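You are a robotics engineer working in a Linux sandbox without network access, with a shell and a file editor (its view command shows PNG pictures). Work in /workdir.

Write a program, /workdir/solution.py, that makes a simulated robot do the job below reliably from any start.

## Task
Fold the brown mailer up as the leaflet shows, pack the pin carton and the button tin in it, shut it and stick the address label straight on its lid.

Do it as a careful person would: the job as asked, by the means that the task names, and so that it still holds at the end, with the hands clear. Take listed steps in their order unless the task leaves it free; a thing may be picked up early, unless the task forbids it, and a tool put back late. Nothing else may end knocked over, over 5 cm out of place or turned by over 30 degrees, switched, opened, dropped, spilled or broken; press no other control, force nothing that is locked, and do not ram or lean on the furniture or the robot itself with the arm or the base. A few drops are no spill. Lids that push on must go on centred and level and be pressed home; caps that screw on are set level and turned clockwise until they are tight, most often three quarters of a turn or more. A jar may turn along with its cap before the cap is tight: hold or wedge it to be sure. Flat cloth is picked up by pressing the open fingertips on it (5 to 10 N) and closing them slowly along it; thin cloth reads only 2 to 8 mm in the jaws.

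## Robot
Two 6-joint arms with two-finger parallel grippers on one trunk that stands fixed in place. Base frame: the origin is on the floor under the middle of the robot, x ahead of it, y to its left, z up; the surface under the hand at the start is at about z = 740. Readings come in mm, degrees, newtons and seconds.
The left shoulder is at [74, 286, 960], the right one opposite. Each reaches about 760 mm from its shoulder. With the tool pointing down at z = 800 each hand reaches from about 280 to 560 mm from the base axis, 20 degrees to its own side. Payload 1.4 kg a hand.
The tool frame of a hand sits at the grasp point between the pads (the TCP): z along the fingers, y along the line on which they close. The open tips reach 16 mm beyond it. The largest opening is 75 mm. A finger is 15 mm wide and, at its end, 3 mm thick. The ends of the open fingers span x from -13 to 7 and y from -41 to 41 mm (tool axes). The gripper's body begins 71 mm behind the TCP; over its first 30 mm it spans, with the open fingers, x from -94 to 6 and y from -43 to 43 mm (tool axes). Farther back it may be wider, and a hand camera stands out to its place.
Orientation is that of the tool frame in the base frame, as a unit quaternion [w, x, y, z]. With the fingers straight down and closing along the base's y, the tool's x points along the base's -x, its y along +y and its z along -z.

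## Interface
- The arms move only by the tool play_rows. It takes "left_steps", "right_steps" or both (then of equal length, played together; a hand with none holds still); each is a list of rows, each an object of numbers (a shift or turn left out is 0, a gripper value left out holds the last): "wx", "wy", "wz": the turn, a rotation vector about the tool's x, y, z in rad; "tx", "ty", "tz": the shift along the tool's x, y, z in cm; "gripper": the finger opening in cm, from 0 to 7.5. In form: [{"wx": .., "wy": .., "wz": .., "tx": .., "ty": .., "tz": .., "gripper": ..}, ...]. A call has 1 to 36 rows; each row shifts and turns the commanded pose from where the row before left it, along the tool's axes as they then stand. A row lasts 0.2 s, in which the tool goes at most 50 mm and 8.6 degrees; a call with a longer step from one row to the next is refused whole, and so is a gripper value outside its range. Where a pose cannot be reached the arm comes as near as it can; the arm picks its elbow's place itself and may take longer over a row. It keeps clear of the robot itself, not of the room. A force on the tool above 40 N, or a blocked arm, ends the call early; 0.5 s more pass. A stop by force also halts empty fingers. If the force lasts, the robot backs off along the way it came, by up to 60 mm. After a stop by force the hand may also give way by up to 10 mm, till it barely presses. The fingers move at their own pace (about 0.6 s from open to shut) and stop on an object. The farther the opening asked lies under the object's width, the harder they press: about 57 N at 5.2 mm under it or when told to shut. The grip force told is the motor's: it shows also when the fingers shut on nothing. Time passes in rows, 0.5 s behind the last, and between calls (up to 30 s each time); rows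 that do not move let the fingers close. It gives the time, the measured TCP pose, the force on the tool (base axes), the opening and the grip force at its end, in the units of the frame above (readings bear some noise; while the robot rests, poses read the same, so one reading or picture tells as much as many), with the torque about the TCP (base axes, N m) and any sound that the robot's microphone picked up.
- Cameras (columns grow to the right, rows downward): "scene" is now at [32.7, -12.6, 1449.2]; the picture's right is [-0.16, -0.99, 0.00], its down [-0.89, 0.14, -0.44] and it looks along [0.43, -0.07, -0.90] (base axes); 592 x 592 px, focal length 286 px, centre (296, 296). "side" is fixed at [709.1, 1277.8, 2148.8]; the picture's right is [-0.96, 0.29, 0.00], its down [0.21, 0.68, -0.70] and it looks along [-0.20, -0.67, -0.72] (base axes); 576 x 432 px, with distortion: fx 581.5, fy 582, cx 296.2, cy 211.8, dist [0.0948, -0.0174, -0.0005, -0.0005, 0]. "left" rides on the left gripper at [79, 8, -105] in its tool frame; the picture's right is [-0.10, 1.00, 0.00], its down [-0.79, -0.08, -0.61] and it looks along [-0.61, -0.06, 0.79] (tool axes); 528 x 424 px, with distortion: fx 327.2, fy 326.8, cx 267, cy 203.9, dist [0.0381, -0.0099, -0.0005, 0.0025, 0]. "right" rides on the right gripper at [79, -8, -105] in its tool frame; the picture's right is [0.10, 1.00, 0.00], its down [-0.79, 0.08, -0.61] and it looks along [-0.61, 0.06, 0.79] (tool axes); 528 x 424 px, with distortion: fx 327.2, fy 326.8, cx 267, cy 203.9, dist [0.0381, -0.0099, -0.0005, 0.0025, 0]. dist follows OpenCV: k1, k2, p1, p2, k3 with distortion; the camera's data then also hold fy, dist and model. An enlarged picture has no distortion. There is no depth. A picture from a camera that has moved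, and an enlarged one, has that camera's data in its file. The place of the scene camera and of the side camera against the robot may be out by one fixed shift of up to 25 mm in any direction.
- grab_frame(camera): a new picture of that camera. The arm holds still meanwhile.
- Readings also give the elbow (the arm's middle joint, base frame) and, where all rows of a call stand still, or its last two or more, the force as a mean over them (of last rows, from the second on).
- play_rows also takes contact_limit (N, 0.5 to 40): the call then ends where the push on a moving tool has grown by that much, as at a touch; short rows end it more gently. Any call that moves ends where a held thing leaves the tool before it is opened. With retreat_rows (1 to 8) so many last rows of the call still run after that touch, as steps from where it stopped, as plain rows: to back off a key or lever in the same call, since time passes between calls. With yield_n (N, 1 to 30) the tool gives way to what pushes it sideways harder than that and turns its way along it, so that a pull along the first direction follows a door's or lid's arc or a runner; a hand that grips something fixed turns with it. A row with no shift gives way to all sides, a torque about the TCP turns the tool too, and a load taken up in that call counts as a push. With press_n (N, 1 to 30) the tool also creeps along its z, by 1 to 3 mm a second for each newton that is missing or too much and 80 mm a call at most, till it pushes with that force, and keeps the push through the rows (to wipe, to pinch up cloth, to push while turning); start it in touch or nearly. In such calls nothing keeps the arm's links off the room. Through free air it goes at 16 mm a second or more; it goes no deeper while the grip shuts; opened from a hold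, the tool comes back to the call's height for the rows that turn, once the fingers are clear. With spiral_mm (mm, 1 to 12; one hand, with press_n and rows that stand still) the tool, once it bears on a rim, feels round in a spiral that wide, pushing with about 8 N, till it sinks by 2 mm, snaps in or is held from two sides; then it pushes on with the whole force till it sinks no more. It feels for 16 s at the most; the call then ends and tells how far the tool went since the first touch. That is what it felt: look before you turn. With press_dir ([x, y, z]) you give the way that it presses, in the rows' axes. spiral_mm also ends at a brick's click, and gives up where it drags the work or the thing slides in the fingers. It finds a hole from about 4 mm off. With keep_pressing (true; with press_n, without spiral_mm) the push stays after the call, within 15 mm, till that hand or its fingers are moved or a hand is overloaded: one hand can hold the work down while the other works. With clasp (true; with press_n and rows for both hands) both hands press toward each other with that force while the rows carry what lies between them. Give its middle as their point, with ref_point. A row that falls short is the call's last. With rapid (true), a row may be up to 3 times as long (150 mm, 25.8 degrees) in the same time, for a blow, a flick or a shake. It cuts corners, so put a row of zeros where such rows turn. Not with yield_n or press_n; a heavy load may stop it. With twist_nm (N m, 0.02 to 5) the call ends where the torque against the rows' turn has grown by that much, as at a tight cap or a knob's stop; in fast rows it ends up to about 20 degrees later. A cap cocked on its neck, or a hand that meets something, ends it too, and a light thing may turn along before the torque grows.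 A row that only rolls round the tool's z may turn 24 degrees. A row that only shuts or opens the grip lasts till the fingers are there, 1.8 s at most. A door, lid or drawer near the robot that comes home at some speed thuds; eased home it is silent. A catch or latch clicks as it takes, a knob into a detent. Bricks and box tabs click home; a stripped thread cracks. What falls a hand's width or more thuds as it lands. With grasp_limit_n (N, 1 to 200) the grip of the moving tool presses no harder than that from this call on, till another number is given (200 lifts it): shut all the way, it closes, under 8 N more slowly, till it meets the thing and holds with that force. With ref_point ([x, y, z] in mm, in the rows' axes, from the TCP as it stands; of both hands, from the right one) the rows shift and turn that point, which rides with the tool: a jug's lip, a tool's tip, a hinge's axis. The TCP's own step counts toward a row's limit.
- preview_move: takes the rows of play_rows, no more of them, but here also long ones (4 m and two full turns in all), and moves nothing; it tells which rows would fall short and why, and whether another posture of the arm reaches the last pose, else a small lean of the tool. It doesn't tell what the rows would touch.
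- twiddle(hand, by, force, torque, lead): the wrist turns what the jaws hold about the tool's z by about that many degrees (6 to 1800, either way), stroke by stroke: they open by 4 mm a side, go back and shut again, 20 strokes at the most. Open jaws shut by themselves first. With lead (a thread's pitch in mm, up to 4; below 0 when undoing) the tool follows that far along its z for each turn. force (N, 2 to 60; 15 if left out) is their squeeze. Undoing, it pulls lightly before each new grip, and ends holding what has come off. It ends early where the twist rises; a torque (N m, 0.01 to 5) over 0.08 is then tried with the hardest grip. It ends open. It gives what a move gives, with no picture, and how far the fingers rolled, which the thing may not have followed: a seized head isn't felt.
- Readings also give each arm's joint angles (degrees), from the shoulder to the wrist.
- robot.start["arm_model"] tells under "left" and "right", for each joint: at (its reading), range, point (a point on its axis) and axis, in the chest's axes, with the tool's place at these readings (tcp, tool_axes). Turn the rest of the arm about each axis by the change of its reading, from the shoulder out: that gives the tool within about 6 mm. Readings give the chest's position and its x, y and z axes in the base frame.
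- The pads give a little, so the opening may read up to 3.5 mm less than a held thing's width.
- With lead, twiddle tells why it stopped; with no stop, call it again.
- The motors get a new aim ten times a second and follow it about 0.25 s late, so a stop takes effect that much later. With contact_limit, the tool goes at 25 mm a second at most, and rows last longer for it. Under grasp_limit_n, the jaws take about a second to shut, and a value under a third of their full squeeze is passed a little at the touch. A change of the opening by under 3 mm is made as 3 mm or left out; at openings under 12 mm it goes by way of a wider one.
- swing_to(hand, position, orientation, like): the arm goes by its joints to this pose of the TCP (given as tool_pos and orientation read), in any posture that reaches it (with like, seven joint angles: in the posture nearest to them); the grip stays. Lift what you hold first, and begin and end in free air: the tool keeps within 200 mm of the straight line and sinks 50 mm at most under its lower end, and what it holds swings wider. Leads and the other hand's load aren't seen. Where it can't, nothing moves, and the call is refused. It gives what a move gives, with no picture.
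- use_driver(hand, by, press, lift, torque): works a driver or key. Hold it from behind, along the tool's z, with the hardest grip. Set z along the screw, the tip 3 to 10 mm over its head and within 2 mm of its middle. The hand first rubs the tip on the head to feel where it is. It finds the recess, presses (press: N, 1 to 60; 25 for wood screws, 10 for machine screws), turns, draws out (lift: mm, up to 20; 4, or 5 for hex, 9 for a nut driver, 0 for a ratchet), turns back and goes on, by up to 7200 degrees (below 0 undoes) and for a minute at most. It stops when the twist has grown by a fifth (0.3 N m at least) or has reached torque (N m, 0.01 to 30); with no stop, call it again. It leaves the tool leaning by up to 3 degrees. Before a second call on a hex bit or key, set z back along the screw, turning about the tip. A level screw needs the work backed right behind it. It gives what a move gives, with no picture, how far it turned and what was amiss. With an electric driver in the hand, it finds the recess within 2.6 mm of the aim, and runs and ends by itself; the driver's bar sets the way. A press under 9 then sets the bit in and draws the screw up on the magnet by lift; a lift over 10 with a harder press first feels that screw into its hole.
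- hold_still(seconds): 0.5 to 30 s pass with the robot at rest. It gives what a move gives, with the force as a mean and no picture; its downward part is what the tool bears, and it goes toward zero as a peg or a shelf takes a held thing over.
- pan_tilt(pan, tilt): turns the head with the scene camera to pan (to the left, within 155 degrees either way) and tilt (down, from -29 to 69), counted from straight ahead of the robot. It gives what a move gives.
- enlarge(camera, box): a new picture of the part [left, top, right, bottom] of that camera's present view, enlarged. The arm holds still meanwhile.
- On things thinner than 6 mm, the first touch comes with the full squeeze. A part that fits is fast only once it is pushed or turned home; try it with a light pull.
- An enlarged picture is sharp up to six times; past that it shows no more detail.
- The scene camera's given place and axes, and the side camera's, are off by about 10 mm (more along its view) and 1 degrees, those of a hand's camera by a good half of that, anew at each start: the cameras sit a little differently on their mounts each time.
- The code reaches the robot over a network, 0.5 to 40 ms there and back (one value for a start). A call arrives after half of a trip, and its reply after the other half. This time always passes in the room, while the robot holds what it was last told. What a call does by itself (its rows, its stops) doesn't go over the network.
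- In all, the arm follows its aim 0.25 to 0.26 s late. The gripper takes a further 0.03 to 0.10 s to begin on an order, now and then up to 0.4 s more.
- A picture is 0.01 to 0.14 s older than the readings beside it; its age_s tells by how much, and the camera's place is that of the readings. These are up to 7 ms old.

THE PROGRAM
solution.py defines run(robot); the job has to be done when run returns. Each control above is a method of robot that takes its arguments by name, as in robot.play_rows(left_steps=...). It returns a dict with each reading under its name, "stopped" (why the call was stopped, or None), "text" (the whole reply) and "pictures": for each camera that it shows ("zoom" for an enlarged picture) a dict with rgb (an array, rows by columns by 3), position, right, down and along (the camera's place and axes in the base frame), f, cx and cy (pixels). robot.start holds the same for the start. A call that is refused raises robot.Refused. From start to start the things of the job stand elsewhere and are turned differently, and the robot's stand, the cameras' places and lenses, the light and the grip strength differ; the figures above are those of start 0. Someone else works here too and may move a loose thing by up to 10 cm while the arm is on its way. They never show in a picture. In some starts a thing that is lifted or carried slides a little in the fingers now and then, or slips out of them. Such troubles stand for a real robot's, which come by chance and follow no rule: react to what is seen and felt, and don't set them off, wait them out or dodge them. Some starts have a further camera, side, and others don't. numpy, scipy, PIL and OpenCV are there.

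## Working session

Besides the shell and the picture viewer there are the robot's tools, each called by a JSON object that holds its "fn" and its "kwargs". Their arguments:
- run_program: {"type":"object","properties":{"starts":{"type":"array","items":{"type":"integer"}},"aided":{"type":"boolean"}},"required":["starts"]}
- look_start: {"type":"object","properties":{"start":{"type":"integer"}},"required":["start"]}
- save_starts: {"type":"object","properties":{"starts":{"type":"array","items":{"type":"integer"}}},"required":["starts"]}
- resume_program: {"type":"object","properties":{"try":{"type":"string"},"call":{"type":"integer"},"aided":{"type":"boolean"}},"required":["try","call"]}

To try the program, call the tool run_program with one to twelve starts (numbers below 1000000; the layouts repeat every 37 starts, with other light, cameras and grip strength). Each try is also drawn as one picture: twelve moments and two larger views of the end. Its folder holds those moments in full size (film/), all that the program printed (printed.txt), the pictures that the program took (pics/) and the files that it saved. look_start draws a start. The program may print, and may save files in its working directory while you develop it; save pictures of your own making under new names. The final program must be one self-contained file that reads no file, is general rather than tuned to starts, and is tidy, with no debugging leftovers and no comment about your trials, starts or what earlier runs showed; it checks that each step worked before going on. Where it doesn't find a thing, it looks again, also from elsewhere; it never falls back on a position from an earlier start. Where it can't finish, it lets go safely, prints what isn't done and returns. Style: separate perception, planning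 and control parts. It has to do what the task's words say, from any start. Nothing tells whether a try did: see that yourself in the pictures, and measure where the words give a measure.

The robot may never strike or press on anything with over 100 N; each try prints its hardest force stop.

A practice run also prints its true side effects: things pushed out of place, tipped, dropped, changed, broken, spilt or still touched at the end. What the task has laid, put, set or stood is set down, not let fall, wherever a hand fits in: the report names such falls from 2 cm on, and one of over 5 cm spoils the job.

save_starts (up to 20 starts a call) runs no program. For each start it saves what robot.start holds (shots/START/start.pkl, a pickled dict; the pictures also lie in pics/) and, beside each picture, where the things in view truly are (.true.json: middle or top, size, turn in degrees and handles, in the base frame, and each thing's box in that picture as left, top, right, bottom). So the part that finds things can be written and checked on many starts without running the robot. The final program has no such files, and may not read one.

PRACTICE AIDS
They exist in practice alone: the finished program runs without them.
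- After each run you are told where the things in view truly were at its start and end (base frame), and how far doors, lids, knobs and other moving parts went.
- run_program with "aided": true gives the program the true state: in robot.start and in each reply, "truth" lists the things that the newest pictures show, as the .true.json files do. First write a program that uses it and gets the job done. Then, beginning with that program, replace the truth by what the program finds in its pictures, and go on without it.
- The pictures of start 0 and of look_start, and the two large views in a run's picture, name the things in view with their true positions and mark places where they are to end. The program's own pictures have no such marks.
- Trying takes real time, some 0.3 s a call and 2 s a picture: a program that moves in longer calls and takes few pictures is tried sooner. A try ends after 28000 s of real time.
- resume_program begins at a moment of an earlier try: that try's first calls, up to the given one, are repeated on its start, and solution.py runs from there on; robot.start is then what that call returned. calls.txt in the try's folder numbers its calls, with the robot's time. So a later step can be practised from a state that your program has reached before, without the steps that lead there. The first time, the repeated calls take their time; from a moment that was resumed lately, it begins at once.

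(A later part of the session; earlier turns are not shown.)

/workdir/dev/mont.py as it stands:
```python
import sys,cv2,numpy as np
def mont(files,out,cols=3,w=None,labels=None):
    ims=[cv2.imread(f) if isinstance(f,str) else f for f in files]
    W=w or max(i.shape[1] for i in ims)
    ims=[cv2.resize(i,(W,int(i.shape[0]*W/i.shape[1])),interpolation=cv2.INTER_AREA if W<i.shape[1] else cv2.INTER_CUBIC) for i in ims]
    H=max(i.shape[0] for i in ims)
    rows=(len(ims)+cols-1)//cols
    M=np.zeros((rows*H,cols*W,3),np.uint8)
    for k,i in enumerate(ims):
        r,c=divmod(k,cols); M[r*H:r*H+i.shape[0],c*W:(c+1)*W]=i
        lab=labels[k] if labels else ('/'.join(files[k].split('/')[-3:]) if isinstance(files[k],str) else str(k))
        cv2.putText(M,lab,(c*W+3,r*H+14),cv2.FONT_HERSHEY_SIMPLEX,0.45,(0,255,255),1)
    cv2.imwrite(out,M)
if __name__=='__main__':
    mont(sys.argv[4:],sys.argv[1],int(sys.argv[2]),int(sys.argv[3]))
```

View /tmp/m.png

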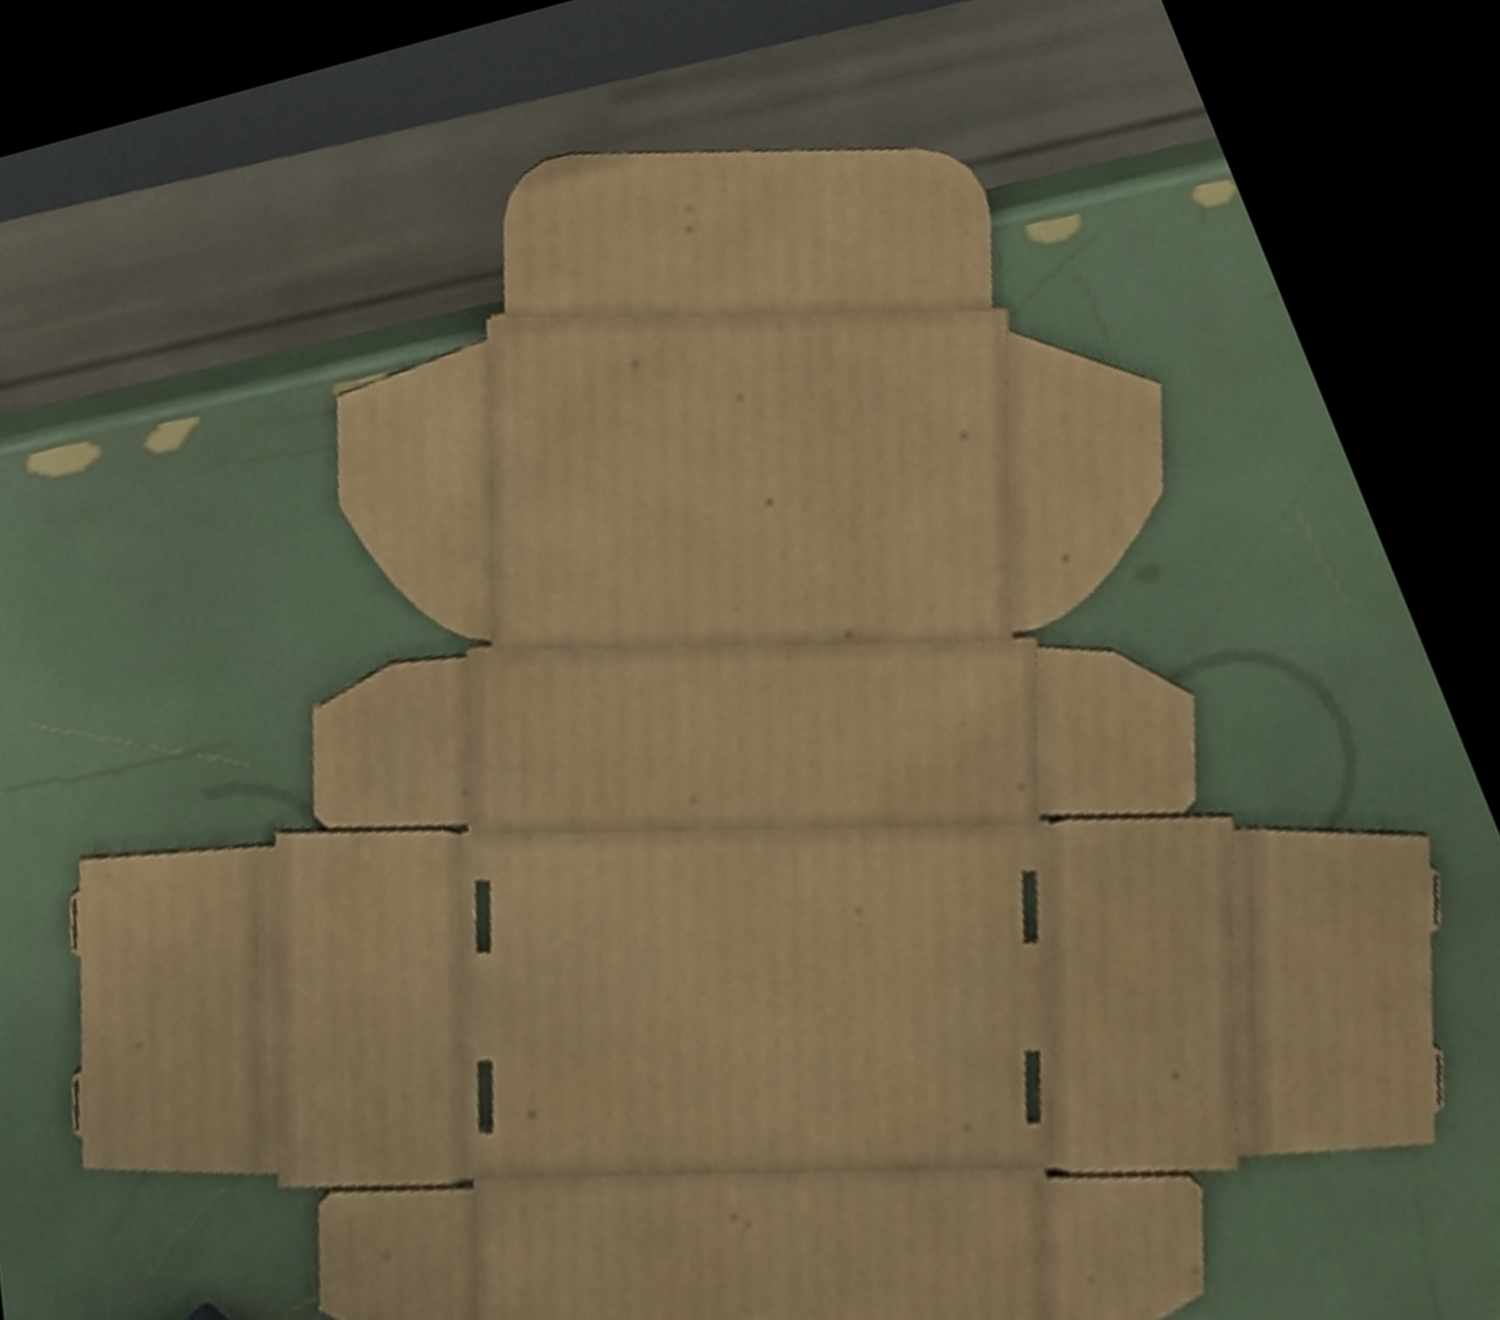

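View /tmp/m2.png

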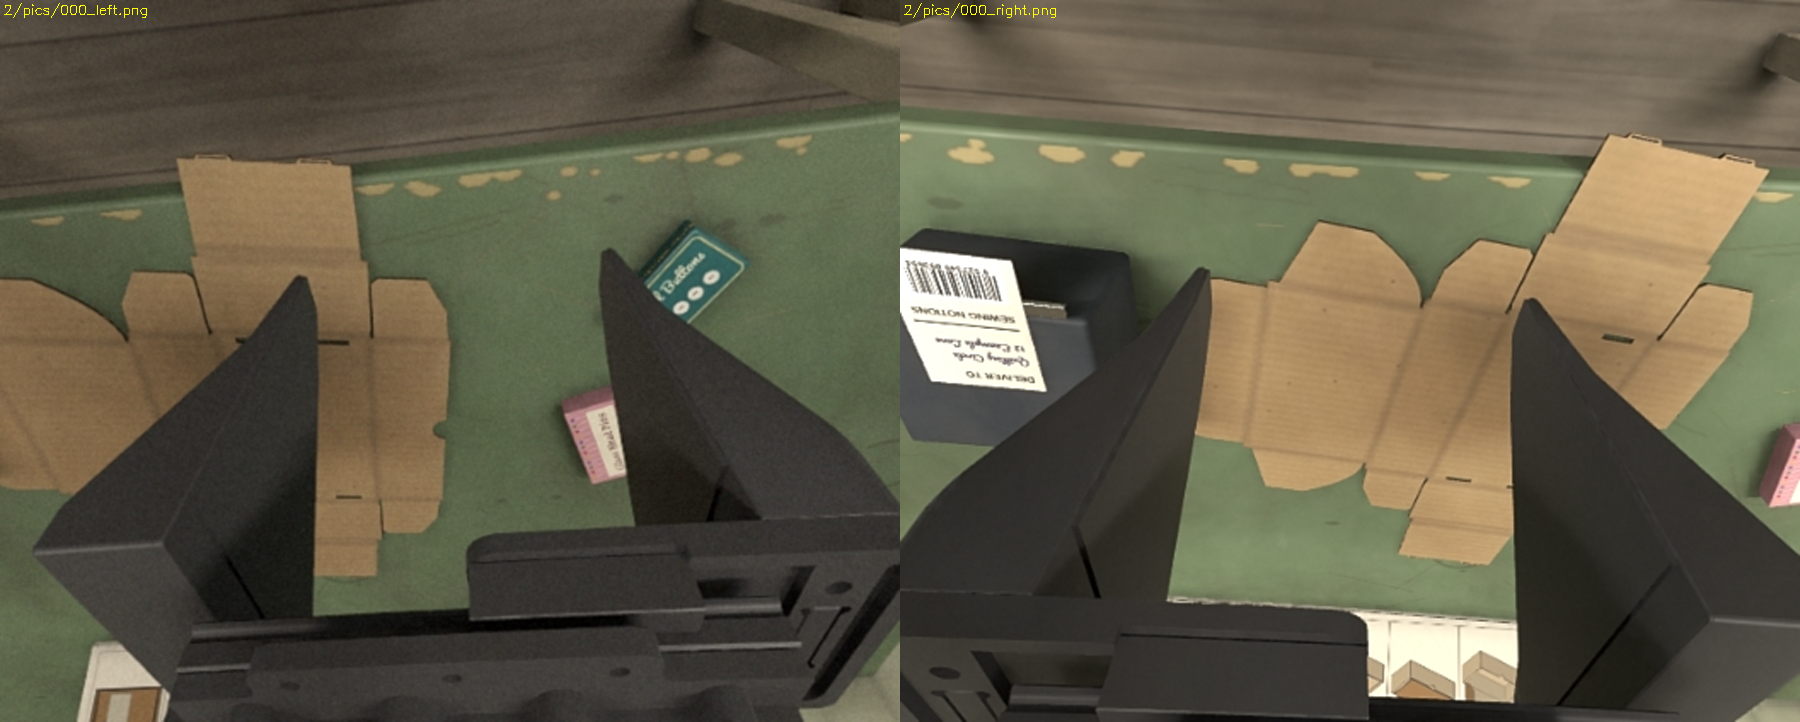

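```bash
cd /workdir; cat > solution.py <<'E'
import numpy as np, time, pickle
from scipy.spatial.transform import Rotation as Rot
def pose(r,h):
    T=np.eye(4); w,x,y,z=r[h+'_orientation']; T[:3,:3]=Rot.from_quat([x,y,z,w]).as_matrix(); T[:3,3]=r[h+'_tool_pos']; return T
def rows(A,B,mm=30,deg=7,g=None):
    rv=Rot.from_matrix(A[:3,:3].T@B[:3,:3]).as_rotvec(); d=B[:3,3]-A[:3,3]
    n=int(max(1,np.ceil(np.linalg.norm(d)/mm),np.ceil(np.degrees(np.linalg.norm(rv))/deg)))
    out=[]
    for i in range(n):
        R=A[:3,:3]@Rot.from_rotvec(rv*i/n).as_matrix(); t=R.T@d/n/10
        out.append(dict(zip(['wx','wy','wz','tx','ty','tz'],map(float,np.r_[rv/n,t]))))
        if g is not None: out[-1]['gripper']=g
    return out
def mk(p,yaw=0,pitch=0,roll=0):
    T=np.eye(4); T[:3,:3]=Rot.from_euler('ZYX',[yaw,-pitch,roll],degrees=True).as_matrix()@np.diag([-1,1,-1]); T[:3,3]=p; return T
def run(robot):
    r=robot.start; log=[]
    cmd={h:pose(r,h) for h in ('left','right')}
    def show(r,h,tag):
        T=pose(r,h); print(tag,h,r['time_s'],(T[:3,3]-cmd[h][:3,3]).round(1),np.degrees(Rot.from_matrix(T[:3,:3]@cmd[h][:3,:3].T).as_rotvec()).round(2),r[h+'_ft_force'],r[h+'_joint angles'],r['stopped'],list(r['pictures']))
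    for h,s in (('left',1),('right',-1)):
        seq=[mk([330,s*60,960]),None,None,mk([380,s*20,900]),mk([400,s*20,860],-s*40),mk([450,s*60,860],-s*90,0),mk([450,s*60,820],-s*70,30),mk([420,s*0,800],-s*20,20),mk([420,s*0,830],s*30,0),mk([480,s*0,800],-s*45,-10),mk([380,s*20,900]),mk([260,s*450,980])]
        for k,T in enumerate(seq):
            t0=time.time()
            if T is None: r=robot.play_rows(**{h+'_steps':[{}]*3})
            else:
                r=robot.play_rows(**{h+'_steps':rows(cmd[h],T,g=[7.5,4,0][k%3])}); cmd[h]=T
            show(r,h,'move %.1f'%(time.time()-t0))
            if k==0: print(r['text'])
            r=robot.hold_still(seconds=1); show(r,h,'hold')
            if T is not None and k<11:
                t0=time.time(); r=robot.grab_frame(camera=h); log.append((h,cmd[h],r)); print(time.time()-t0, len(r['truth']))
                if k==0: print(r['text'], list(r))
    r=robot.preview_move(left_steps=[dict(tx=-60)]); print(r['text'],list(r))
    for box in ([230,225,320,315],[300,225,390,315],[240,285,330,375]):
        r=robot.enlarge(camera='scene', box=box); log.append(('scene',None,r))
    pickle.dump(log,open('log.pkl','wb'))
E
```

```text
(no output)
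```

{"fn": "run_program", "kwargs": {"starts": [1], "aided": true}}

```text
start 1: the program ran to its end; ended at 81 s after 70 calls; force stops 0; side effects: none; picture: runs/004_start1/film.png
truly, at the start (base frame, mm): brown mailer middle [483.0, -1.0, 741.0], turned 78.0 degrees; pin carton middle [509.0, 314.0, 748.0], turned -84.0 degrees; brown mailer inside top [479.0, 0.0, 743.0], turned 78.0 degrees; button tin middle [382.0, 321.0, 748.0], turned 32.0 degrees; address label middle [576.0, -236.0, 815.0], turned -57.0 degrees; brown mailer left inner wall middle [444.0, -183.0, 741.0], turned to 0.0 degrees (shut 90.0, open 0.0); brown mailer left wall top middle [451.0, -152.0, 741.0], turned to 0.0 degrees (shut 90.0, open 0.0); brown mailer left back ear middle [380.0, -95.0, 741.0], turned to 0.0 degrees (shut 90.0, open 0.0); brown mailer left outer wall middle [458.0, -120.0, 741.0], turned to -0.0 degrees (shut 90.0, open 0.0); brown mailer left lid wing middle [300.0, -67.0, 741.0], turned to 0.0 degrees (shut 90.0, open 0.0); label feeder middle [610.0, -214.0, 777.0], turned -57.0 degrees
truly, at the end (base frame, mm): brown mailer middle [483.0, -1.0, 741.0], turned 78.0 degrees; pin carton middle [509.0, 314.0, 748.0], turned -84.0 degrees; brown mailer inside top [479.0, 0.0, 743.0], turned 78.0 degrees; button tin middle [382.0, 321.0, 748.0], turned 32.0 degrees; address label middle [576.0, -236.0, 815.0], turned -57.0 degrees; brown mailer tuck flap middle [246.0, 50.0, 741.0], turned to -0.0 degrees (shut 90.0, open 0.0); brown mailer lid middle [322.0, 34.0, 741.0], turned to -0.0 degrees (shut 90.0, open 0.0); brown mailer left lid wing middle [300.0, -67.0, 741.0], turned to 0.0 degrees (shut 90.0, open 0.0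); brown mailer right lid wing middle [343.0, 135.0, 741.0], turned to 0.0 degrees (shut 90.0, open 0.0); brown mailer back wall middle [402.0, 17.0, 741.0], turned to -0.0 degrees (shut 90.0, open 0.0); brown mailer left back ear middle [380.0, -95.0, 741.0], turned to 0.0 degrees (shut 90.0, open 0.0); brown mailer right back ear middle [427.0, 128.0, 741.0], turned to 0.0 degrees (shut 90.0, open 0.0); brown mailer left outer wall middle [458.0, -120.0, 741.0], turned to -0.0 degrees (shut 90.0, open 0.0); brown mailer right outer wall middle [509.0, 119.0, 741.0], turned to -0.0 degrees (shut 90.0, open 0.0); brown mailer left wall top middle [451.0, -152.0, 741.0], turned to 0.0 degrees (shut 90.0, open 0.0); brown mailer right wall top middle [516.0, 151.0, 741.0], turned to 0.0 degrees (shut 90.0, open 0.0)
truly, parts that move: brown mailer left inner wall turns from 90 (shut) to 0 (open) degrees: 0 at the start, 0 to 0 on the way, 0 at the end; brown mailer left wall top turns from 90 (shut) to 0 (open) degrees: 0 at the start, 0 to 0 on the way, 0 at the end; brown mailer left back ear turns from 90 (shut) to 0 (open) degrees: 0 at the start, 0 to 0 on the way, 0 at the end; brown mailer left outer wall turns from 90 (shut) to 0 (open) degrees: -0 at the start, -0 to -0 on the way, -0 at the end; brown mailer left lid wing turns from 90 (shut) to 0 (open) degrees: 0 at the start, 0 to 0 on the way, 0 at the end; brown mailer lid turns from 90 (shut) to 0 (open) degrees: -0 at the start, -0 to -0 on the way, -0 at the end; brown mailer right lid wing turns from 90 (shut) to 0 (open) degrees: 0 at the start, 0 to 0 on the way, 0 at the end; brown mailer back wall turns from 90 (shut) to 0 (open) degrees: -0 at the start, -0 to -0 on the way, -0 at the end
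89.4, 36.9] None []
0.44811367988586426 16
move 0.9 right 55.5 [-2.4  1.   1.3] [ 0.1   0.4  -1.83] [-6.6, -5.0, -1.5] [39.5, 53.5, 0.0, 53.9, 72.9, 89.7, 1.4] None []
hold right 57.1 [-1.5  0.5  1.1] [ 0.14  0.29 -0.63] [-6.9, -6.0, -0.2] [39.5, 53.5, 0.0, 53.8, 72.8, 89.7, 0.1] None []
0.515392541885376 16
move 1.4 right 59.2 [-3.4  0.5 -3.1] [-0.32  0.65 -1.78] [4.5, 3.8, -0.2] [36.2, 53.6, 0.0, 54.6, 72.5, 89.9, -52.1] None []
hold right 60.8 [-2.4  0.3 -3.3] [-0.32  0.65 -0.4 ] [3.0, 2.3, -0.9] [36.2, 53.6, 0.0, 54.6, 72.5, 89.9, -53.4] None []
0.510413646697998 16
move 1.0 right 62.5 [-6.1 -7.4 -5.3] [-2.36  1.43  0.54] [5.0, 3.2, -1.4] [27.9, 36.0, 0.0, 96.6, 26.9, 71.5, -39.1] None []
hold right 64.1 [-0.9 -2.1 -3.6] [-0.87  0.23  0.21] [5.3, 2.0, -1.3] [27.8, 36.0, 0.0, 96.7, 25.0, 70.9, -38.5] None []
0.5418808460235596 16
move 1.2 right 66.2 [2.2 3.8 1.7] [ 0.89 -0.49  2.03] [-5.0, -4.0, 1.1] [40.4, 43.6, 0.0, 85.7, 30.7, 95.8, 17.5] None []
hold right 67.8 [0.6 1.5 1.1] [ 0.46 -0.05  0.66] [-4.0, -4.9, 0.6] [40.5, 43.7, 0.0, 85.5, 31.5, 96.4, 18.8] None []
0.5189611911773682 16
move 1.4 right 70.0 [ 3.1 -0.7  0.7] [-0.13 -0.92  1.04] [-5.2, -2.9, 1.1] [34.9, 55.1, 0.0, 57.6, 66.6, 90.7, 63.9] None []
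hold right 71.6 [ 2.6 -0.3  0.7] [-0.07 -0.69  0.57] [0.9, 0.4, 1.1] [34.9, 55.1, 0.0, 57.6, 66.7, 90.4, 64.3] None []
0.5277819633483887 16
move 0.8 right 72.9 [-36.8   2.3  22.4] [  2.32  -8.56 -52.19] [-2.9, -1.8, 0.5] [34.7, 76.7, 0.0, 17.9, 86.9, 89.5, 41.9] None []
hold right 74.5 [-40.1  -0.2  22.3] [  1.54  -8.1  -51.58] [0.1, 0.3, 1.8] [34.7, 76.8, 0.0, 17.7, 87.9, 89.5, 41.4] None []
0.4186995029449463 16
move 1.3 right 76.6 [-33.4  89.4   5. ] [  1.42  -6.75 -49.94] [0.6, 0.9, -1.2] [49.0, 41.5, 0.0, 64.5, 71.0, 95.9, 98.8] None []
hold right 78.2 [-33.1  89.3   5.2] [  1.3   -6.87 -50.35] [6.0, 5.5, 0.9] [49.0, 41.4, 0.0, 64.5, 71.0, 96.0, 99.2] None []
0.48409128189086914 16
move 0.9 right 79.5 [ 13.5 488.1 -65.9] [  3.58  -8.82 -54.71] [11.8, 6.3, -1.2] [55.2, 21.7, 0.0, 93.2, 60.5, 97.9, 109.7] None []
hold right 81.1 [ 13.6 488.5 -65.8] [  3.69  -8.82 -54.7 ] [10.5, 6.1, -0.4] [55.2, 21.7, 0.0, 93.2, 60.4, 98.0, 109.7] None []
left hand would fall short: row 1 (row 1: the arm would meet the other arm; short by 600.0 mm and 0.0 degrees; no clear posture reaches the last pose from here; it does with the tool turned by [12.0, -9.0, 1.0] degrees about the base axes) ['stopped', 'text', 'left hand would fall short', 'truth', 'pictures']
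```

```bash
cd /workdir; head -c 6500 runs/004_start1/printed.txt; ls runs/004_start1
```

```text
move 2.2 left 3.6 [ 2.5 -2.5  1.9] [-1.15 -0.46 -0.8 ] [-3.1, 4.1, -1.7] [37.3, 27.7, 0.0, 74.1, 77.1, 89.4, 36.5] None []
time_s: 3.6
left_tool_pos: [332.5, 57.5, 961.9]
left_orientation: [0.004, 0.007, 1.0, -0.01]
left_ft_force: [-3.1, 4.1, -1.7]
left_torque: [-0.02, -0.04, -0.08]
left_gripper_width: 75.1
left_finger_force: 0.1
left_joint angles: [37.3, 27.7, 0.0, 74.1, 77.1, 89.4, 36.5]
left_elbow: [174.0, 213.9, 1194.2]
right_tool_pos: [277.9, -431.1, 981.5]
right_orientation: [-0.005, 0.006, 1.0, -0.001]
right_ft_force: [-0.1, -0.6, -0.7]
right_torque: [0.01, 0.05, 0.05]
right_gripper_width: 75.1
right_finger_force: 0.3
right_joint angles: [-26.5, 5.0, 0.0, 99.2, 76.3, 90.4, -25.7]
right_elbow: [98.0, -318.8, 1222.9]
left joints allow a turn about the tool's z of: [160.0, -80.0]
chest position: [-0.0, 0.1, 960.0]
chest axes: [[1.0, 0.0, 0.0], [0.0, 1.0, 0.0], [0.0, 0.0, 1.0]]
head pan, tilt: [3.4, 62.1]
hold left 5.1 [ 0.8 -2.1  2.3] [-0.69  0.   -0.46] [-2.2, 1.8, 0.3] [37.3, 27.8, 0.0, 73.9, 77.8, 89.4, 36.9] None []
0.557807207107544 16
taken ['stopped', 'text', 'taken', 'truth', 'pictures']
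move 0.6 left 6.2 [ 0.8 -2.1  2.3] [-0.69  0.   -0.46] [-1.9, 1.3, 0.2] [37.3, 27.8, 0.0, 73.9, 77.8, 89.4, 36.9] None []
hold left 7.8 [ 0.8 -2.1  2.3] [-0.69  0.   -0.46] [-1.7, 1.0, 0.0] [37.3, 27.8, 0.0, 73.9, 77.8, 89.4, 36.9] None []
move 0.6 left 8.9 [ 0.8 -2.1  2.3] [-0.69  0.   -0.46] [-3.2, 2.2, 0.2] [37.3, 27.8, 0.0, 73.9, 77.8, 89.4, 36.9] None []
hold left 10.4 [ 0.8 -2.1  2.3] [-0.69  0.   -0.46] [-0.9, 1.9, 0.5] [37.3, 27.8, 0.0, 73.9, 77.8, 89.4, 36.9] None []
move 0.8 left 11.6 [-0.9  0.4  2. ] [-0.46  0.46 -0.46] [-4.8, 4.0, -1.5] [37.4, 44.9, 0.0, 60.0, 75.1, 89.4, 37.1] None []
hold left 13.1 [ 0.4 -0.2  2.1] [-0.57  0.23 -0.34] [-6.7, 5.6, -0.9] [37.4, 45.1, 0.0, 59.6, 75.1, 89.4, 37.1] None []
0.4427919387817383 16
move 1.0 left 14.9 [-2.1 -0.6  2.1] [-0.24  0.33  1.57] [-4.8, 5.3, -0.3] [39.5, 53.3, 0.0, 53.9, 72.9, 89.6, 1.1] None []
hold left 16.4 [-1.1 -0.3  2.2] [-0.28  0.23  0.38] [-6.5, 5.7, -0.9] [39.5, 53.4, 0.0, 53.7, 72.9, 89.6, -0.1] None []
0.8222498893737793 16
move 1.4 left 18.6 [-3.1  0.3 -1.9] [0.08 0.73 1.78] [6.7, -5.2, -0.7] [36.0, 53.4, 0.0, 54.7, 72.5, 89.7, -52.2] None []
hold left 20.1 [-1.8  0.5 -2.1] [0.08 0.57 0.65] [2.3, -1.0, -1.6] [36.0, 53.4, 0.0, 54.7, 72.4, 89.7, -53.4] None []
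0.5680160522460938 16
move 1.0 left 21.9 [-4.9  7.  -4. ] [ 2.24  1.16 -0.81] [5.2, -2.9, -2.5] [27.8, 35.9, 0.0, 96.4, 27.0, 71.4, -39.5] None []
hold left 23.4 [-0.4  2.1 -2.7] [ 0.82  0.06 -0.51] [5.3, -2.7, -1.0] [27.8, 35.8, 0.0, 96.9, 24.9, 70.8, -38.8] None []
0.7173233032226562 16
move 1.3 left 25.6 [ 2.7 -3.7  3.2] [-1.14 -0.58 -2.08] [-3.9, 4.0, 0.5] [40.3, 43.4, 0.0, 85.8, 30.7, 95.6, 17.3] None []
hold left 27.1 [ 1.1 -1.6  3. ] [-0.49 -0.29 -0.79] [-4.5, 4.6, 0.5] [40.4, 43.5, 0.0, 85.6, 31.5, 96.3, 18.6] None []
0.6243135929107666 16
move 1.3 left 29.5 [2.2 0.1 1.9] [ 0.02 -0.95 -1.04] [-0.5, 0.0, 1.6] [35.0, 54.9, 0.0, 57.7, 66.7, 90.5, 63.9] None []
hold left 31.0 [2.  0.3 1.7] [-0.07 -0.61 -0.57] [-2.4, 1.1, 0.7] [34.9, 54.9, 0.0, 57.9, 66.6, 90.3, 64.3] None []
0.44206690788269043 16
move 0.8 left 32.4 [-22.7 -11.4  19.1] [ -5.96 -10.52  52.23] [-3.0, 2.6, 0.2] [34.6, 76.9, 0.0, 17.6, 83.0, 89.4, 41.9] None []
hold left 33.9 [-22.3 -11.3  19.3] [ -6.05 -10.6   51.65] [-3.8, 2.2, 0.0] [34.6, 77.0, 0.0, 17.3, 83.0, 89.4, 41.2] None []
0.4169285297393799 16
move 1.2 left 35.9 [-33.6 -88.6   7. ] [-1.42 -6.38 48.71] [3.4, -5.2, 0.8] [48.8, 41.5, 0.0, 63.9, 71.5, 95.6, 97.4] None []
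hold left 37.4 [-33.1 -88.1   6.7] [-1.3  -6.75 50.45] [4.8, -6.2, 1.1] [48.9, 41.3, 0.0, 64.3, 71.5, 96.0, 99.2] None []
0.5193943977355957 16
move 1.4 left 39.6 [ -99.7 -438.6  -56.4] [-0.95 -6.75 50.2 ] [1.2, -3.2, 0.7] [67.1, 3.5, 0.0, 113.2, 62.6, 96.5, 117.3] None []
hold left 41.1 [ -99.5 -438.6  -56.5] [-1.07 -6.75 50.35] [1.5, -4.0, 1.0] [67.1, 3.5, 0.0, 113.2, 62.6, 96.6, 117.5] None []
move 2.0 right 44.2 [ 0.7  0.5 -0.2] [ 0.92 -0.34  1.15] [-2.8, -3.4, -1.8] [37.2, 27.4, 0.0, 75.1, 76.8, 89.4, 36.1] None []
time_s: 44.2
left_tool_pos: [160.6, 11.4, 923.5]
left_orientation: [0.057, -0.426, 0.903, -0.009]
left_ft_force: [2.3, -3.8, 1.5]
left_torque: [0.02, 0.06, -0.05]
left_gripper_width: 0.0
left_finger_force: 39.7
left_joint angles: [67.1, 3.5, 0.0, 113.2, 62.6, 96.6, 117.5]
left_elbow: [74.0, 267.1, 1223.7]
right_tool_pos: [330.7, -59.5, 959.8]
right_orientation: [0.003, -0.01, 1.0, 0.008]
right_ft_force: [-2.8, -3.4, -1.8]
right_torque: [0.01, -0.01, 0.07]
right_gripper_width: 75.1
right_finger_force: 0.2
right_joint angles: [37.2, 27.4, 0.0, 75.1, 76.8, 89.4, 36.1]
right_elbow: [172.9, -213.9, 1194.1]
right joints allow a turn about the tool's z of: [10.0, -160.0]
chest position: [-0.0, 0.1, 960.0]
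chest axes: [[1.0, 0.0, 0.0], [0.0, 1.0, 0.0], [0.0, 0.0, 1.0]]
head pan, tilt: [3.4, 62.1]
hold right 45.8 [-0.5  0.1  0.1] [0.57 0.11 0.69] [-4.9, -3.8, -2.3] [37.3, 27.5, 0.0, 74.9, 77.3, 89.4, 36.6] None []
0.5818564891815186 16
taken ['stopped', 'text', 'taken', 'truth', 'pictures']
move 0.6 right 46.9 [-0.5  0.1  0.1] [0.57 0.11 0.69] [-4.4, -3.9, -1.8] [37.3, 27.5, 0.0, 74.9, 77.3, 89.4, 36.6] None []
hold right 48.5 [-0.5  0.1  0.1] [0.57 0.11 0.69] [-5.3, -3.9, -1.7] [37.3, 27.5, 0.0, 74.9, 77.3, 89.4, 36.6] None []
move 0.6 right 49.6 [-0.5  0.1  0.1] [0.57 0.11 0.69] [-4.3, -3.6, -1.7] [37.3, 27.5, 0.0, 74.9, 77.3, 89.4, 36.6] None []
hold right 51.1 [-0.5  0.1  0.1] [0.57 0.11 0.69] [-4.8, -3.8, -1.8] [37.3, 27.5, 0.0, 74.9, 77.3, 89.4, 36.6] None []
move 0.7 right 52.2 [-2.4 -0.7  1.3] [0.34 0.46 0.69] [-5.1, -4.5, -0.8] [37.5, 44.8, 0.0, 60.4, 75.0, 89.4, 36.8] None []
hold right 53.8 [-1.5 -0.2  1.1] [0.46 0.34 0.69] [-5.8, -4.2, -1.3] [37.5, 44.9, 0.0, 60.2, 75.0, 89.4, 36.9] None []
0.44811367988586426 16
move 0.9 right 55.5 [-2.4  1.   1.3] [ 0.1   0.4  -1.83] [-6.6, -5.0, -1.5] [39.5, 53.5, 0.0, 53.9, 72.9, 89.7, 1.4] None []
hold right 57.1 [-1.5  0.5  1.1] [ 0.14  0.29 -0.63] [-6.9, -6.0, -0.2] [39.5, 53.5, 0.0, 53.8, 72.8, 89.7, 0.1] None []
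0.515392541885376 16
move 1.4 right 59.2 [-3.4  0.5 -3.1] [-0.32  0.65 -1.78] [4.5, 3.8, -0.2] [36.2, 53.6, 0.0, 54.6, 72.5, 89.9, -52.1] None []
hold right 60.8 [-2.4  0.3 -3.3] [-0.32  0.65 -0.4 ] [3.0, 2.3, -0.9] [36.2, 53.6, 0.0, 54.6, 72.5, 89.9, -53.4] None []
0.510413646697998 16
move 1.0 right 62.5 [-6.1 -7.4 -5.3] [-2.36  1.43  0.54] [5.0, 3.2, -1.4] [27.9, 36.0, 0.0, 96.6, 26.9, 71.5, calls.txt
film
film.png
log.pkl
pics
printed.txt
solution.py
```

```bash
cd /workdir; cat > dev/flat.py <<'E'
import numpy as np, cv2, pickle
from scipy.spatial.transform import Rotation as Rot
from scipy.optimize import least_squares
from scipy.ndimage import map_coordinates
HALF=[(0,-111.4+10),(7,-111.4+7.5),(11,-111.4),(89.9,-111.4),(90,-109.5),(115,-108.5),(140.3,-95),(140.3,-61),(137,-57.6),None,(137,-56.2),(151.2,-56.2),(151.2,-52),(215.3,-49.4),(215.3,-38.5),None,(215.3,-19),(215.3,19),None,(215.3,38.5),(215.3,49.4),(151.2,52),(151.2,56.2),(140,56.2),None,(137,57.6),(140.3,61),(140.3,95),(115,109),(90,110.5),None,(86,114),(92,115.3),(100,119.3),(108,126),(118,138),(131.3,158),(131.3,192.5),(82.4,209.5),(82.4,216.6),(77.5,216.6),(77.5,247),(75.7,256),(70.5,263.5),(63,267.5),(55,268.7),(0,268.7)]
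def samples(step=4):
    P=[];N=[];I=[]
    for k,(a,b) in enumerate(zip(HALF,HALF[1:])):
        if a is None or b is None: continue
        a=np.array(a,float);b=np.array(b,float);L=np.linalg.norm(b-a);d=(b-a)/L;n=np.array([d[1],-d[0]])
        m=max(1,int(L/step))
        for t in (np.arange(m)+.5)/m:
            for s in (1,-1):
                P.append(np.r_[(a+t*(b-a))*[s,1],0]);N.append(np.r_[n*[s,1],0]);I.append(k)
    return np.array(P),np.array(N),np.array(I)
def camT(p):
    T=np.eye(4);R=np.stack([p['right'],p['down'],p['along']],1);u,_,v=np.linalg.svd(R);T[:3,:3]=u@v;T[:3,3]=p['position'];return T
def proj(p,T,P):
    c=(P-T[:3,3])@T[:3,:3];x=c[...,0]/c[...,2];y=c[...,1]/c[...,2]
    if 'dist' in p:
        k1,k2,p1,p2,k3=p['dist'];r=x*x+y*y;g=1+k1*r+k2*r*r
        g=np.where(r>2,1,g)
        x,y=x*g+2*p1*x*y+p2*(r+2*x*x),y*g+p1*(r+2*y*y)+2*p2*x*y
    return np.stack([x*p['f']+p['cx']-.5,y*p.get('fy',p['f'])+p['cy']-.5],-1)
def exp(v):
    T=np.eye(4);T[:3,:3]=Rot.from_rotvec(v[:3]).as_matrix();T[:3,3]=v[3:];return T
def log(T): return np.r_[Rot.from_matrix(T[:3,:3]).as_rotvec(),T[:3,3]]
def pose(r,h):
    T=np.eye(4); w,x,y,z=r[h+'_orientation']; T[:3,:3]=Rot.from_quat([x,y,z,w]).as_matrix(); T[:3,3]=r[h+'_tool_pos']; return T
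def fit(p,B,T=None):
    T=camT(p) if T is None else T
    P,N,I=samples();P=P@B[:3,:3].T+B[:3,3];N=N@B[:3,:3].T
    im=cv2.GaussianBlur(p['rgb'].astype('f4'),(0,0),.7);H,W=im.shape[:2]
    F=im[...,0]-0.5*im[...,1];chrom=(im[...,0]-im[...,2])/(im.sum(-1)+30);rg=(im[...,0]-im[...,1])/(im.sum(-1)+30)
    for rng in (40,30,20,12,8,5,3,3,2):
        uv=proj(p,T,P);tn=proj(p,T,P+np.cross([0,0,1],N)*.1)-uv;n=np.stack([tn[:,1],-tn[:,0]],1);n/=np.linalg.norm(n,axis=1)[:,None]
        sc=np.sum((proj(p,T,P+N*.1)-uv)*n,1)*10;n*=np.sign(sc)[:,None];sc=abs(sc)
        s=np.arange(-rng-1,rng+1.01,.5);Q=uv[:,None]+s[None,:,None]*n[:,None]
        f=map_coordinates(F,[Q[...,1],Q[...,0]],order=1,cval=np.nan);g=np.nan_to_num(f[:,:-2]-f[:,2:])
        o=Q[:,1:-1]+5*n[:,None]; g=g*(map_coordinates(im[...,1]-im[...,2],[o[...,1],o[...,0]],order=1)>8)
        k=np.clip(g.argmax(1),1,g.shape[1]-2);i=np.arange(len(k));a,b,c=g[i,k-1],g[i,k],g[i,k+1]
        off=s[k+1]+.5*np.clip((a-c)/(2*(a-2*b+c)-1e-6),-1,1);ok=(b>7)&(((P-T[:3,3])@T[:3,2])>20)
        tg=uv+off[:,None]*n
        r=least_squares(lambda v:np.r_[np.sum((proj(p,T@exp(v),P[ok])-tg[ok])*n[ok],1)],np.zeros(6),x_scale=[.01]*3+[3]*3,loss='cauchy',f_scale=rng/6)
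        T=T@exp(r.x)
    res=-r.fun/sc[ok]
    return T,I[ok],res,r.fun,(np.sum(N*(T[:3,3]-P),1)>0)[ok]
E
cat > /tmp/a.py <<'E'
import sys;sys.path.insert(0,'dev')
from flat import *
from mont import mont
import re
np.set_printoptions(suppress=True,linewidth=200)
L=pickle.load(open('runs/004_start1/log.pkl','rb'))
B=exp([0,0,np.radians(77.9),483,-1,742.8])
ims=[];R={}
for h,cmd,r in L:
    p=list(r['pictures'].values())[0];T0=camT(p)
    T,I,res,px,facing=fit(p,B)
    for i,x,fa in zip(I,res,facing): R.setdefault(i,[]).append((x,fa))
    D=np.linalg.inv(T0)@T
    tip=np.array([0,0,0,1.]);tip[:3]=np.array([[-.1,1,0],[-.79,-.08,-.61],[-.61,-.06,.79]])@np.array([-79,-8,105+16])
    print(h,len(I),np.median(abs(px)).round(2),'cam-frame',np.degrees(log(D)[:3]).round(2),log(D)[3:].round(1),'world',np.degrees(Rot.from_matrix(T[:3,:3]@T0[:3,:3].T).as_rotvec()).round(2),(T[:3,3]-T0[:3,3]).round(1),'tip',(T@tip-T0@tip)[:3].round(1))
    im=cv2.cvtColor(p['rgb'],cv2.COLOR_RGB2BGR);P,_,_=samples()
    for u in proj(p,T,P@B[:3,:3].T+B[:3,3]):
        if abs(u).max()<1e4: cv2.circle(im,tuple(np.round(u).astype(int)),1,(255,0,255),-1)
    ims.append(im)
for i in sorted(R):
    a=np.array(R[i]);print(HALF[i],HALF[i+1],len(a),np.median(a[a[:,1]==0,0]).round(2),np.median(a[a[:,1]==1,0]).round(2))
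mont(ims[:9],'/tmp/m.png',3)
E
python3 /tmp/a.py 2>/dev/null
```

```text
left 230 0.29 cam-frame [ 2.4  -0.33  4.15] [18.5  9.7  4.6] world [ 2.52  2.1  -3.5 ] [12.3 17.3  2. ] tip [ 7.3 18.  -1.2]
left 195 0.29 cam-frame [ 2.65 -0.02  4.16] [18.  10.5  4.5] world [ 2.78  2.34 -3.33] [12.8 16.8  2.7] tip [ 7.3 18.3 -0.9]
left 142 0.25 cam-frame [ 3.4  -1.74  2.75] [21.9  7.   1. ] world [ 2.61  2.16 -3.26] [19.9 11.1  3.4] tip [12.1 13.8 -1.1]
left 121 0.2 cam-frame [ 1.84 -4.03  1.06] [17.3  1.1  3.4] world [ 2.01  2.37 -3.32] [17.  -4.5 -2.2] tip [ 7.5  0.5 -4.4]
left 114 0.16 cam-frame [ 2.64 -2.52  0.49] [13.6 -0.2  1.4] world [ 2.54  1.22 -2.37] [13.5  2.3 -0. ] tip [ 7.   4.  -6.1]
left 90 0.18 cam-frame [ 3.6  -1.66  3.92] [25.4  6.2  5.1] world [ 3.83  2.24 -3.38] [17.9 19.4  3.2] tip [11.6 19.3 -4.1]
left 113 0.3 cam-frame [0.52 0.4  5.27] [16.4  4.8  7.5] world [ 3.08  1.9  -3.89] [ 1.1 18.4 -3. ] tip [-0.6 19.9 -3.7]
left 66 0.14 cam-frame [ 22.32 -10.31   7.14] [ 58.  100.1 -39.3] world [ -3.78  21.8  -12.87] [50.9 62.3 92. ] tip [-2.  40.6 70.7]
left 205 0.23 cam-frame [-1.31  0.97  5.82] [13.3  2.2 13.6] world [ 4.41  2.24 -3.47] [-1.2 16.8 -9.1] tip [-1.8 21.1 -7. ]
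right 236 0.25 cam-frame [-0.37 -2.27  3.6 ] [ 2.7  3.  -1.3] world [ 0.44 -0.28 -4.23] [1.2 2.8 2.9] tip [ 2.4 -2.1  3.3]
right 199 0.29 cam-frame [-0.14 -2.67  3.53] [ 3.9  4.3 -0.8] world [ 0.04 -0.11 -4.43] [2.5 4.1 3.2] tip [ 3.2 -1.9  3.4]
right 123 0.29 cam-frame [-0.32 -3.96  3.61] [10.   1.7  0.7] world [-0.44 -0.87 -5.28] [-5.8  8.3  0.5] tip [1.  1.9 1. ]
right 163 0.29 cam-frame [ 0.01 -3.25  3.24] [10.   2.2  0.9] world [-0.   -0.61 -4.55] [-10.1   1.4   0.8] tip [-2.6  1.8  0.7]
right 140 0.23 cam-frame [ 0.2  -2.63  2.84] [ 5.5  3.8 -3.2] world [ 0.38  1.52 -3.54] [-5.9  0.   4.5] tip [-0.1 -1.9  4.2]
right 110 0.12 cam-frame [-0.04 -2.2   3.32] [-0.3  3.5 -3.4] world [ 1.55  0.59 -3.63] [-0.8 -0.6  4.7] tip [ 1.2 -5.1  4.9]
right 135 0.25 cam-frame [-0.32 -2.4   3.59] [2.6 4.  0.3] world [ 0.2  -0.42 -4.31] [4.  1.  2.2] tip [ 2.3 -4.1  2.7]
right 80 0.21 cam-frame [ 0.73 -3.47  3.83] [ 8.4 10.7  2.1] world [-0.58  0.65 -5.15] [10.1  8.3  4.4] tip [8.  0.3 3.7]
right 191 0.25 cam-frame [-0.09 -2.25  3.64] [1.2 2.6 1. ] world [ 0.75 -0.5  -4.18] [ 2.7 -1.   1.1] tip [-0.9 -4.6  0.9]
scene 0 nan cam-frame [  8.54 -94.54  -8.52] [-87.1   4.2  76.1] world [79.95 -3.82 51.72] [ 26.7  88.9 -69.3] tip [-56.9 227.7  70.2]
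scene 0 nan cam-frame [-78.   -12.78  23.4 ] [-6.4 44.8  1.4] world [ 17.59  79.18 -14.72] [-39.2   4.1 -22.2] tip [-213.8   48.     5.4]
scene 0 nan cam-frame [ 47.22 -82.33  54.47] [438.5 672.8 690.9] world [100.86 -41.33  -9.67] [-245.4 -453.8 -925.3] tip [-205.6 -400.1 -740. ]
(0, -101.4) (7, -103.9) 23 -0.86 nan
(7, -103.9) (11, -111.4) 46 -0.53 -0.57
(11, -111.4) (89.9, -111.4) 511 0.23 nan
(89.9, -111.4) (90, -109.5) 15 0.09 nan
(90, -109.5) (115, -108.5) 120 -0.13 nan
(115, -108.5) (140.3, -95) 121 -0.39 nan
(140.3, -95) (140.3, -61) 138 0.01 0.05
(140.3, -61) (137, -57.6) 18 -0.54 -0.2
(137, -56.2) (151.2, -56.2) 53 -0.77 nan
(151.2, -56.2) (151.2, -52) 16 0.56 nan
(151.2, -52) (215.3, -49.4) 243 -0.4 nan
(215.3, -49.4) (215.3, -38.5) 24 -0.12 nan
(215.3, -19) (215.3, 19) 116 -0.09 nan
(215.3, 38.5) (215.3, 49.4) 24 -0.19 nan
(215.3, 49.4) (151.2, 52) 234 -0.65 -0.2
(151.2, 52) (151.2, 56.2) 16 1.26 nan
(151.2, 56.2) (140, 56.2) 35 -0.77 -0.24
(137, 57.6) (140.3, 61) 19 -0.34 nan
(140.3, 61) (140.3, 95) 133 0.15 -0.02
(140.3, 95) (115, 109) 127 -0.08 -0.16
(115, 109) (90, 110.5) 119 -0.05 0.05
(86, 114) (92, 115.3) 20 -1.79 -1.48
(92, 115.3) (100, 119.3) 40 -1.63 -1.54
(100, 119.3) (108, 126) 43 -1.26 -1.09
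(108, 126) (118, 138) 55 -0.58 -0.29
(118, 138) (131.3, 158) 96 -0.2 -0.09
(131.3, 158) (131.3, 192.5) 85 0.18 0.05
(131.3, 192.5) (82.4, 209.5) 89 0.74 1.42
(82.4, 209.5) (82.4, 216.6) 4 -0.26 nan
(82.4, 216.6) (77.5, 216.6) 3 0.61 nan
(77.5, 216.6) (77.5, 247) 21 0.02 nan
(77.5, 247) (75.7, 256) 5 0.16 nan
(75.7, 256) (70.5, 263.5) 5 -0.05 nan
(70.5, 263.5) (63, 267.5) 4 -0.19 nan
(63, 267.5) (55, 268.7) 4 -0.16 nan
(55, 268.7) (0, 268.7) 28 -0.01 nan
```

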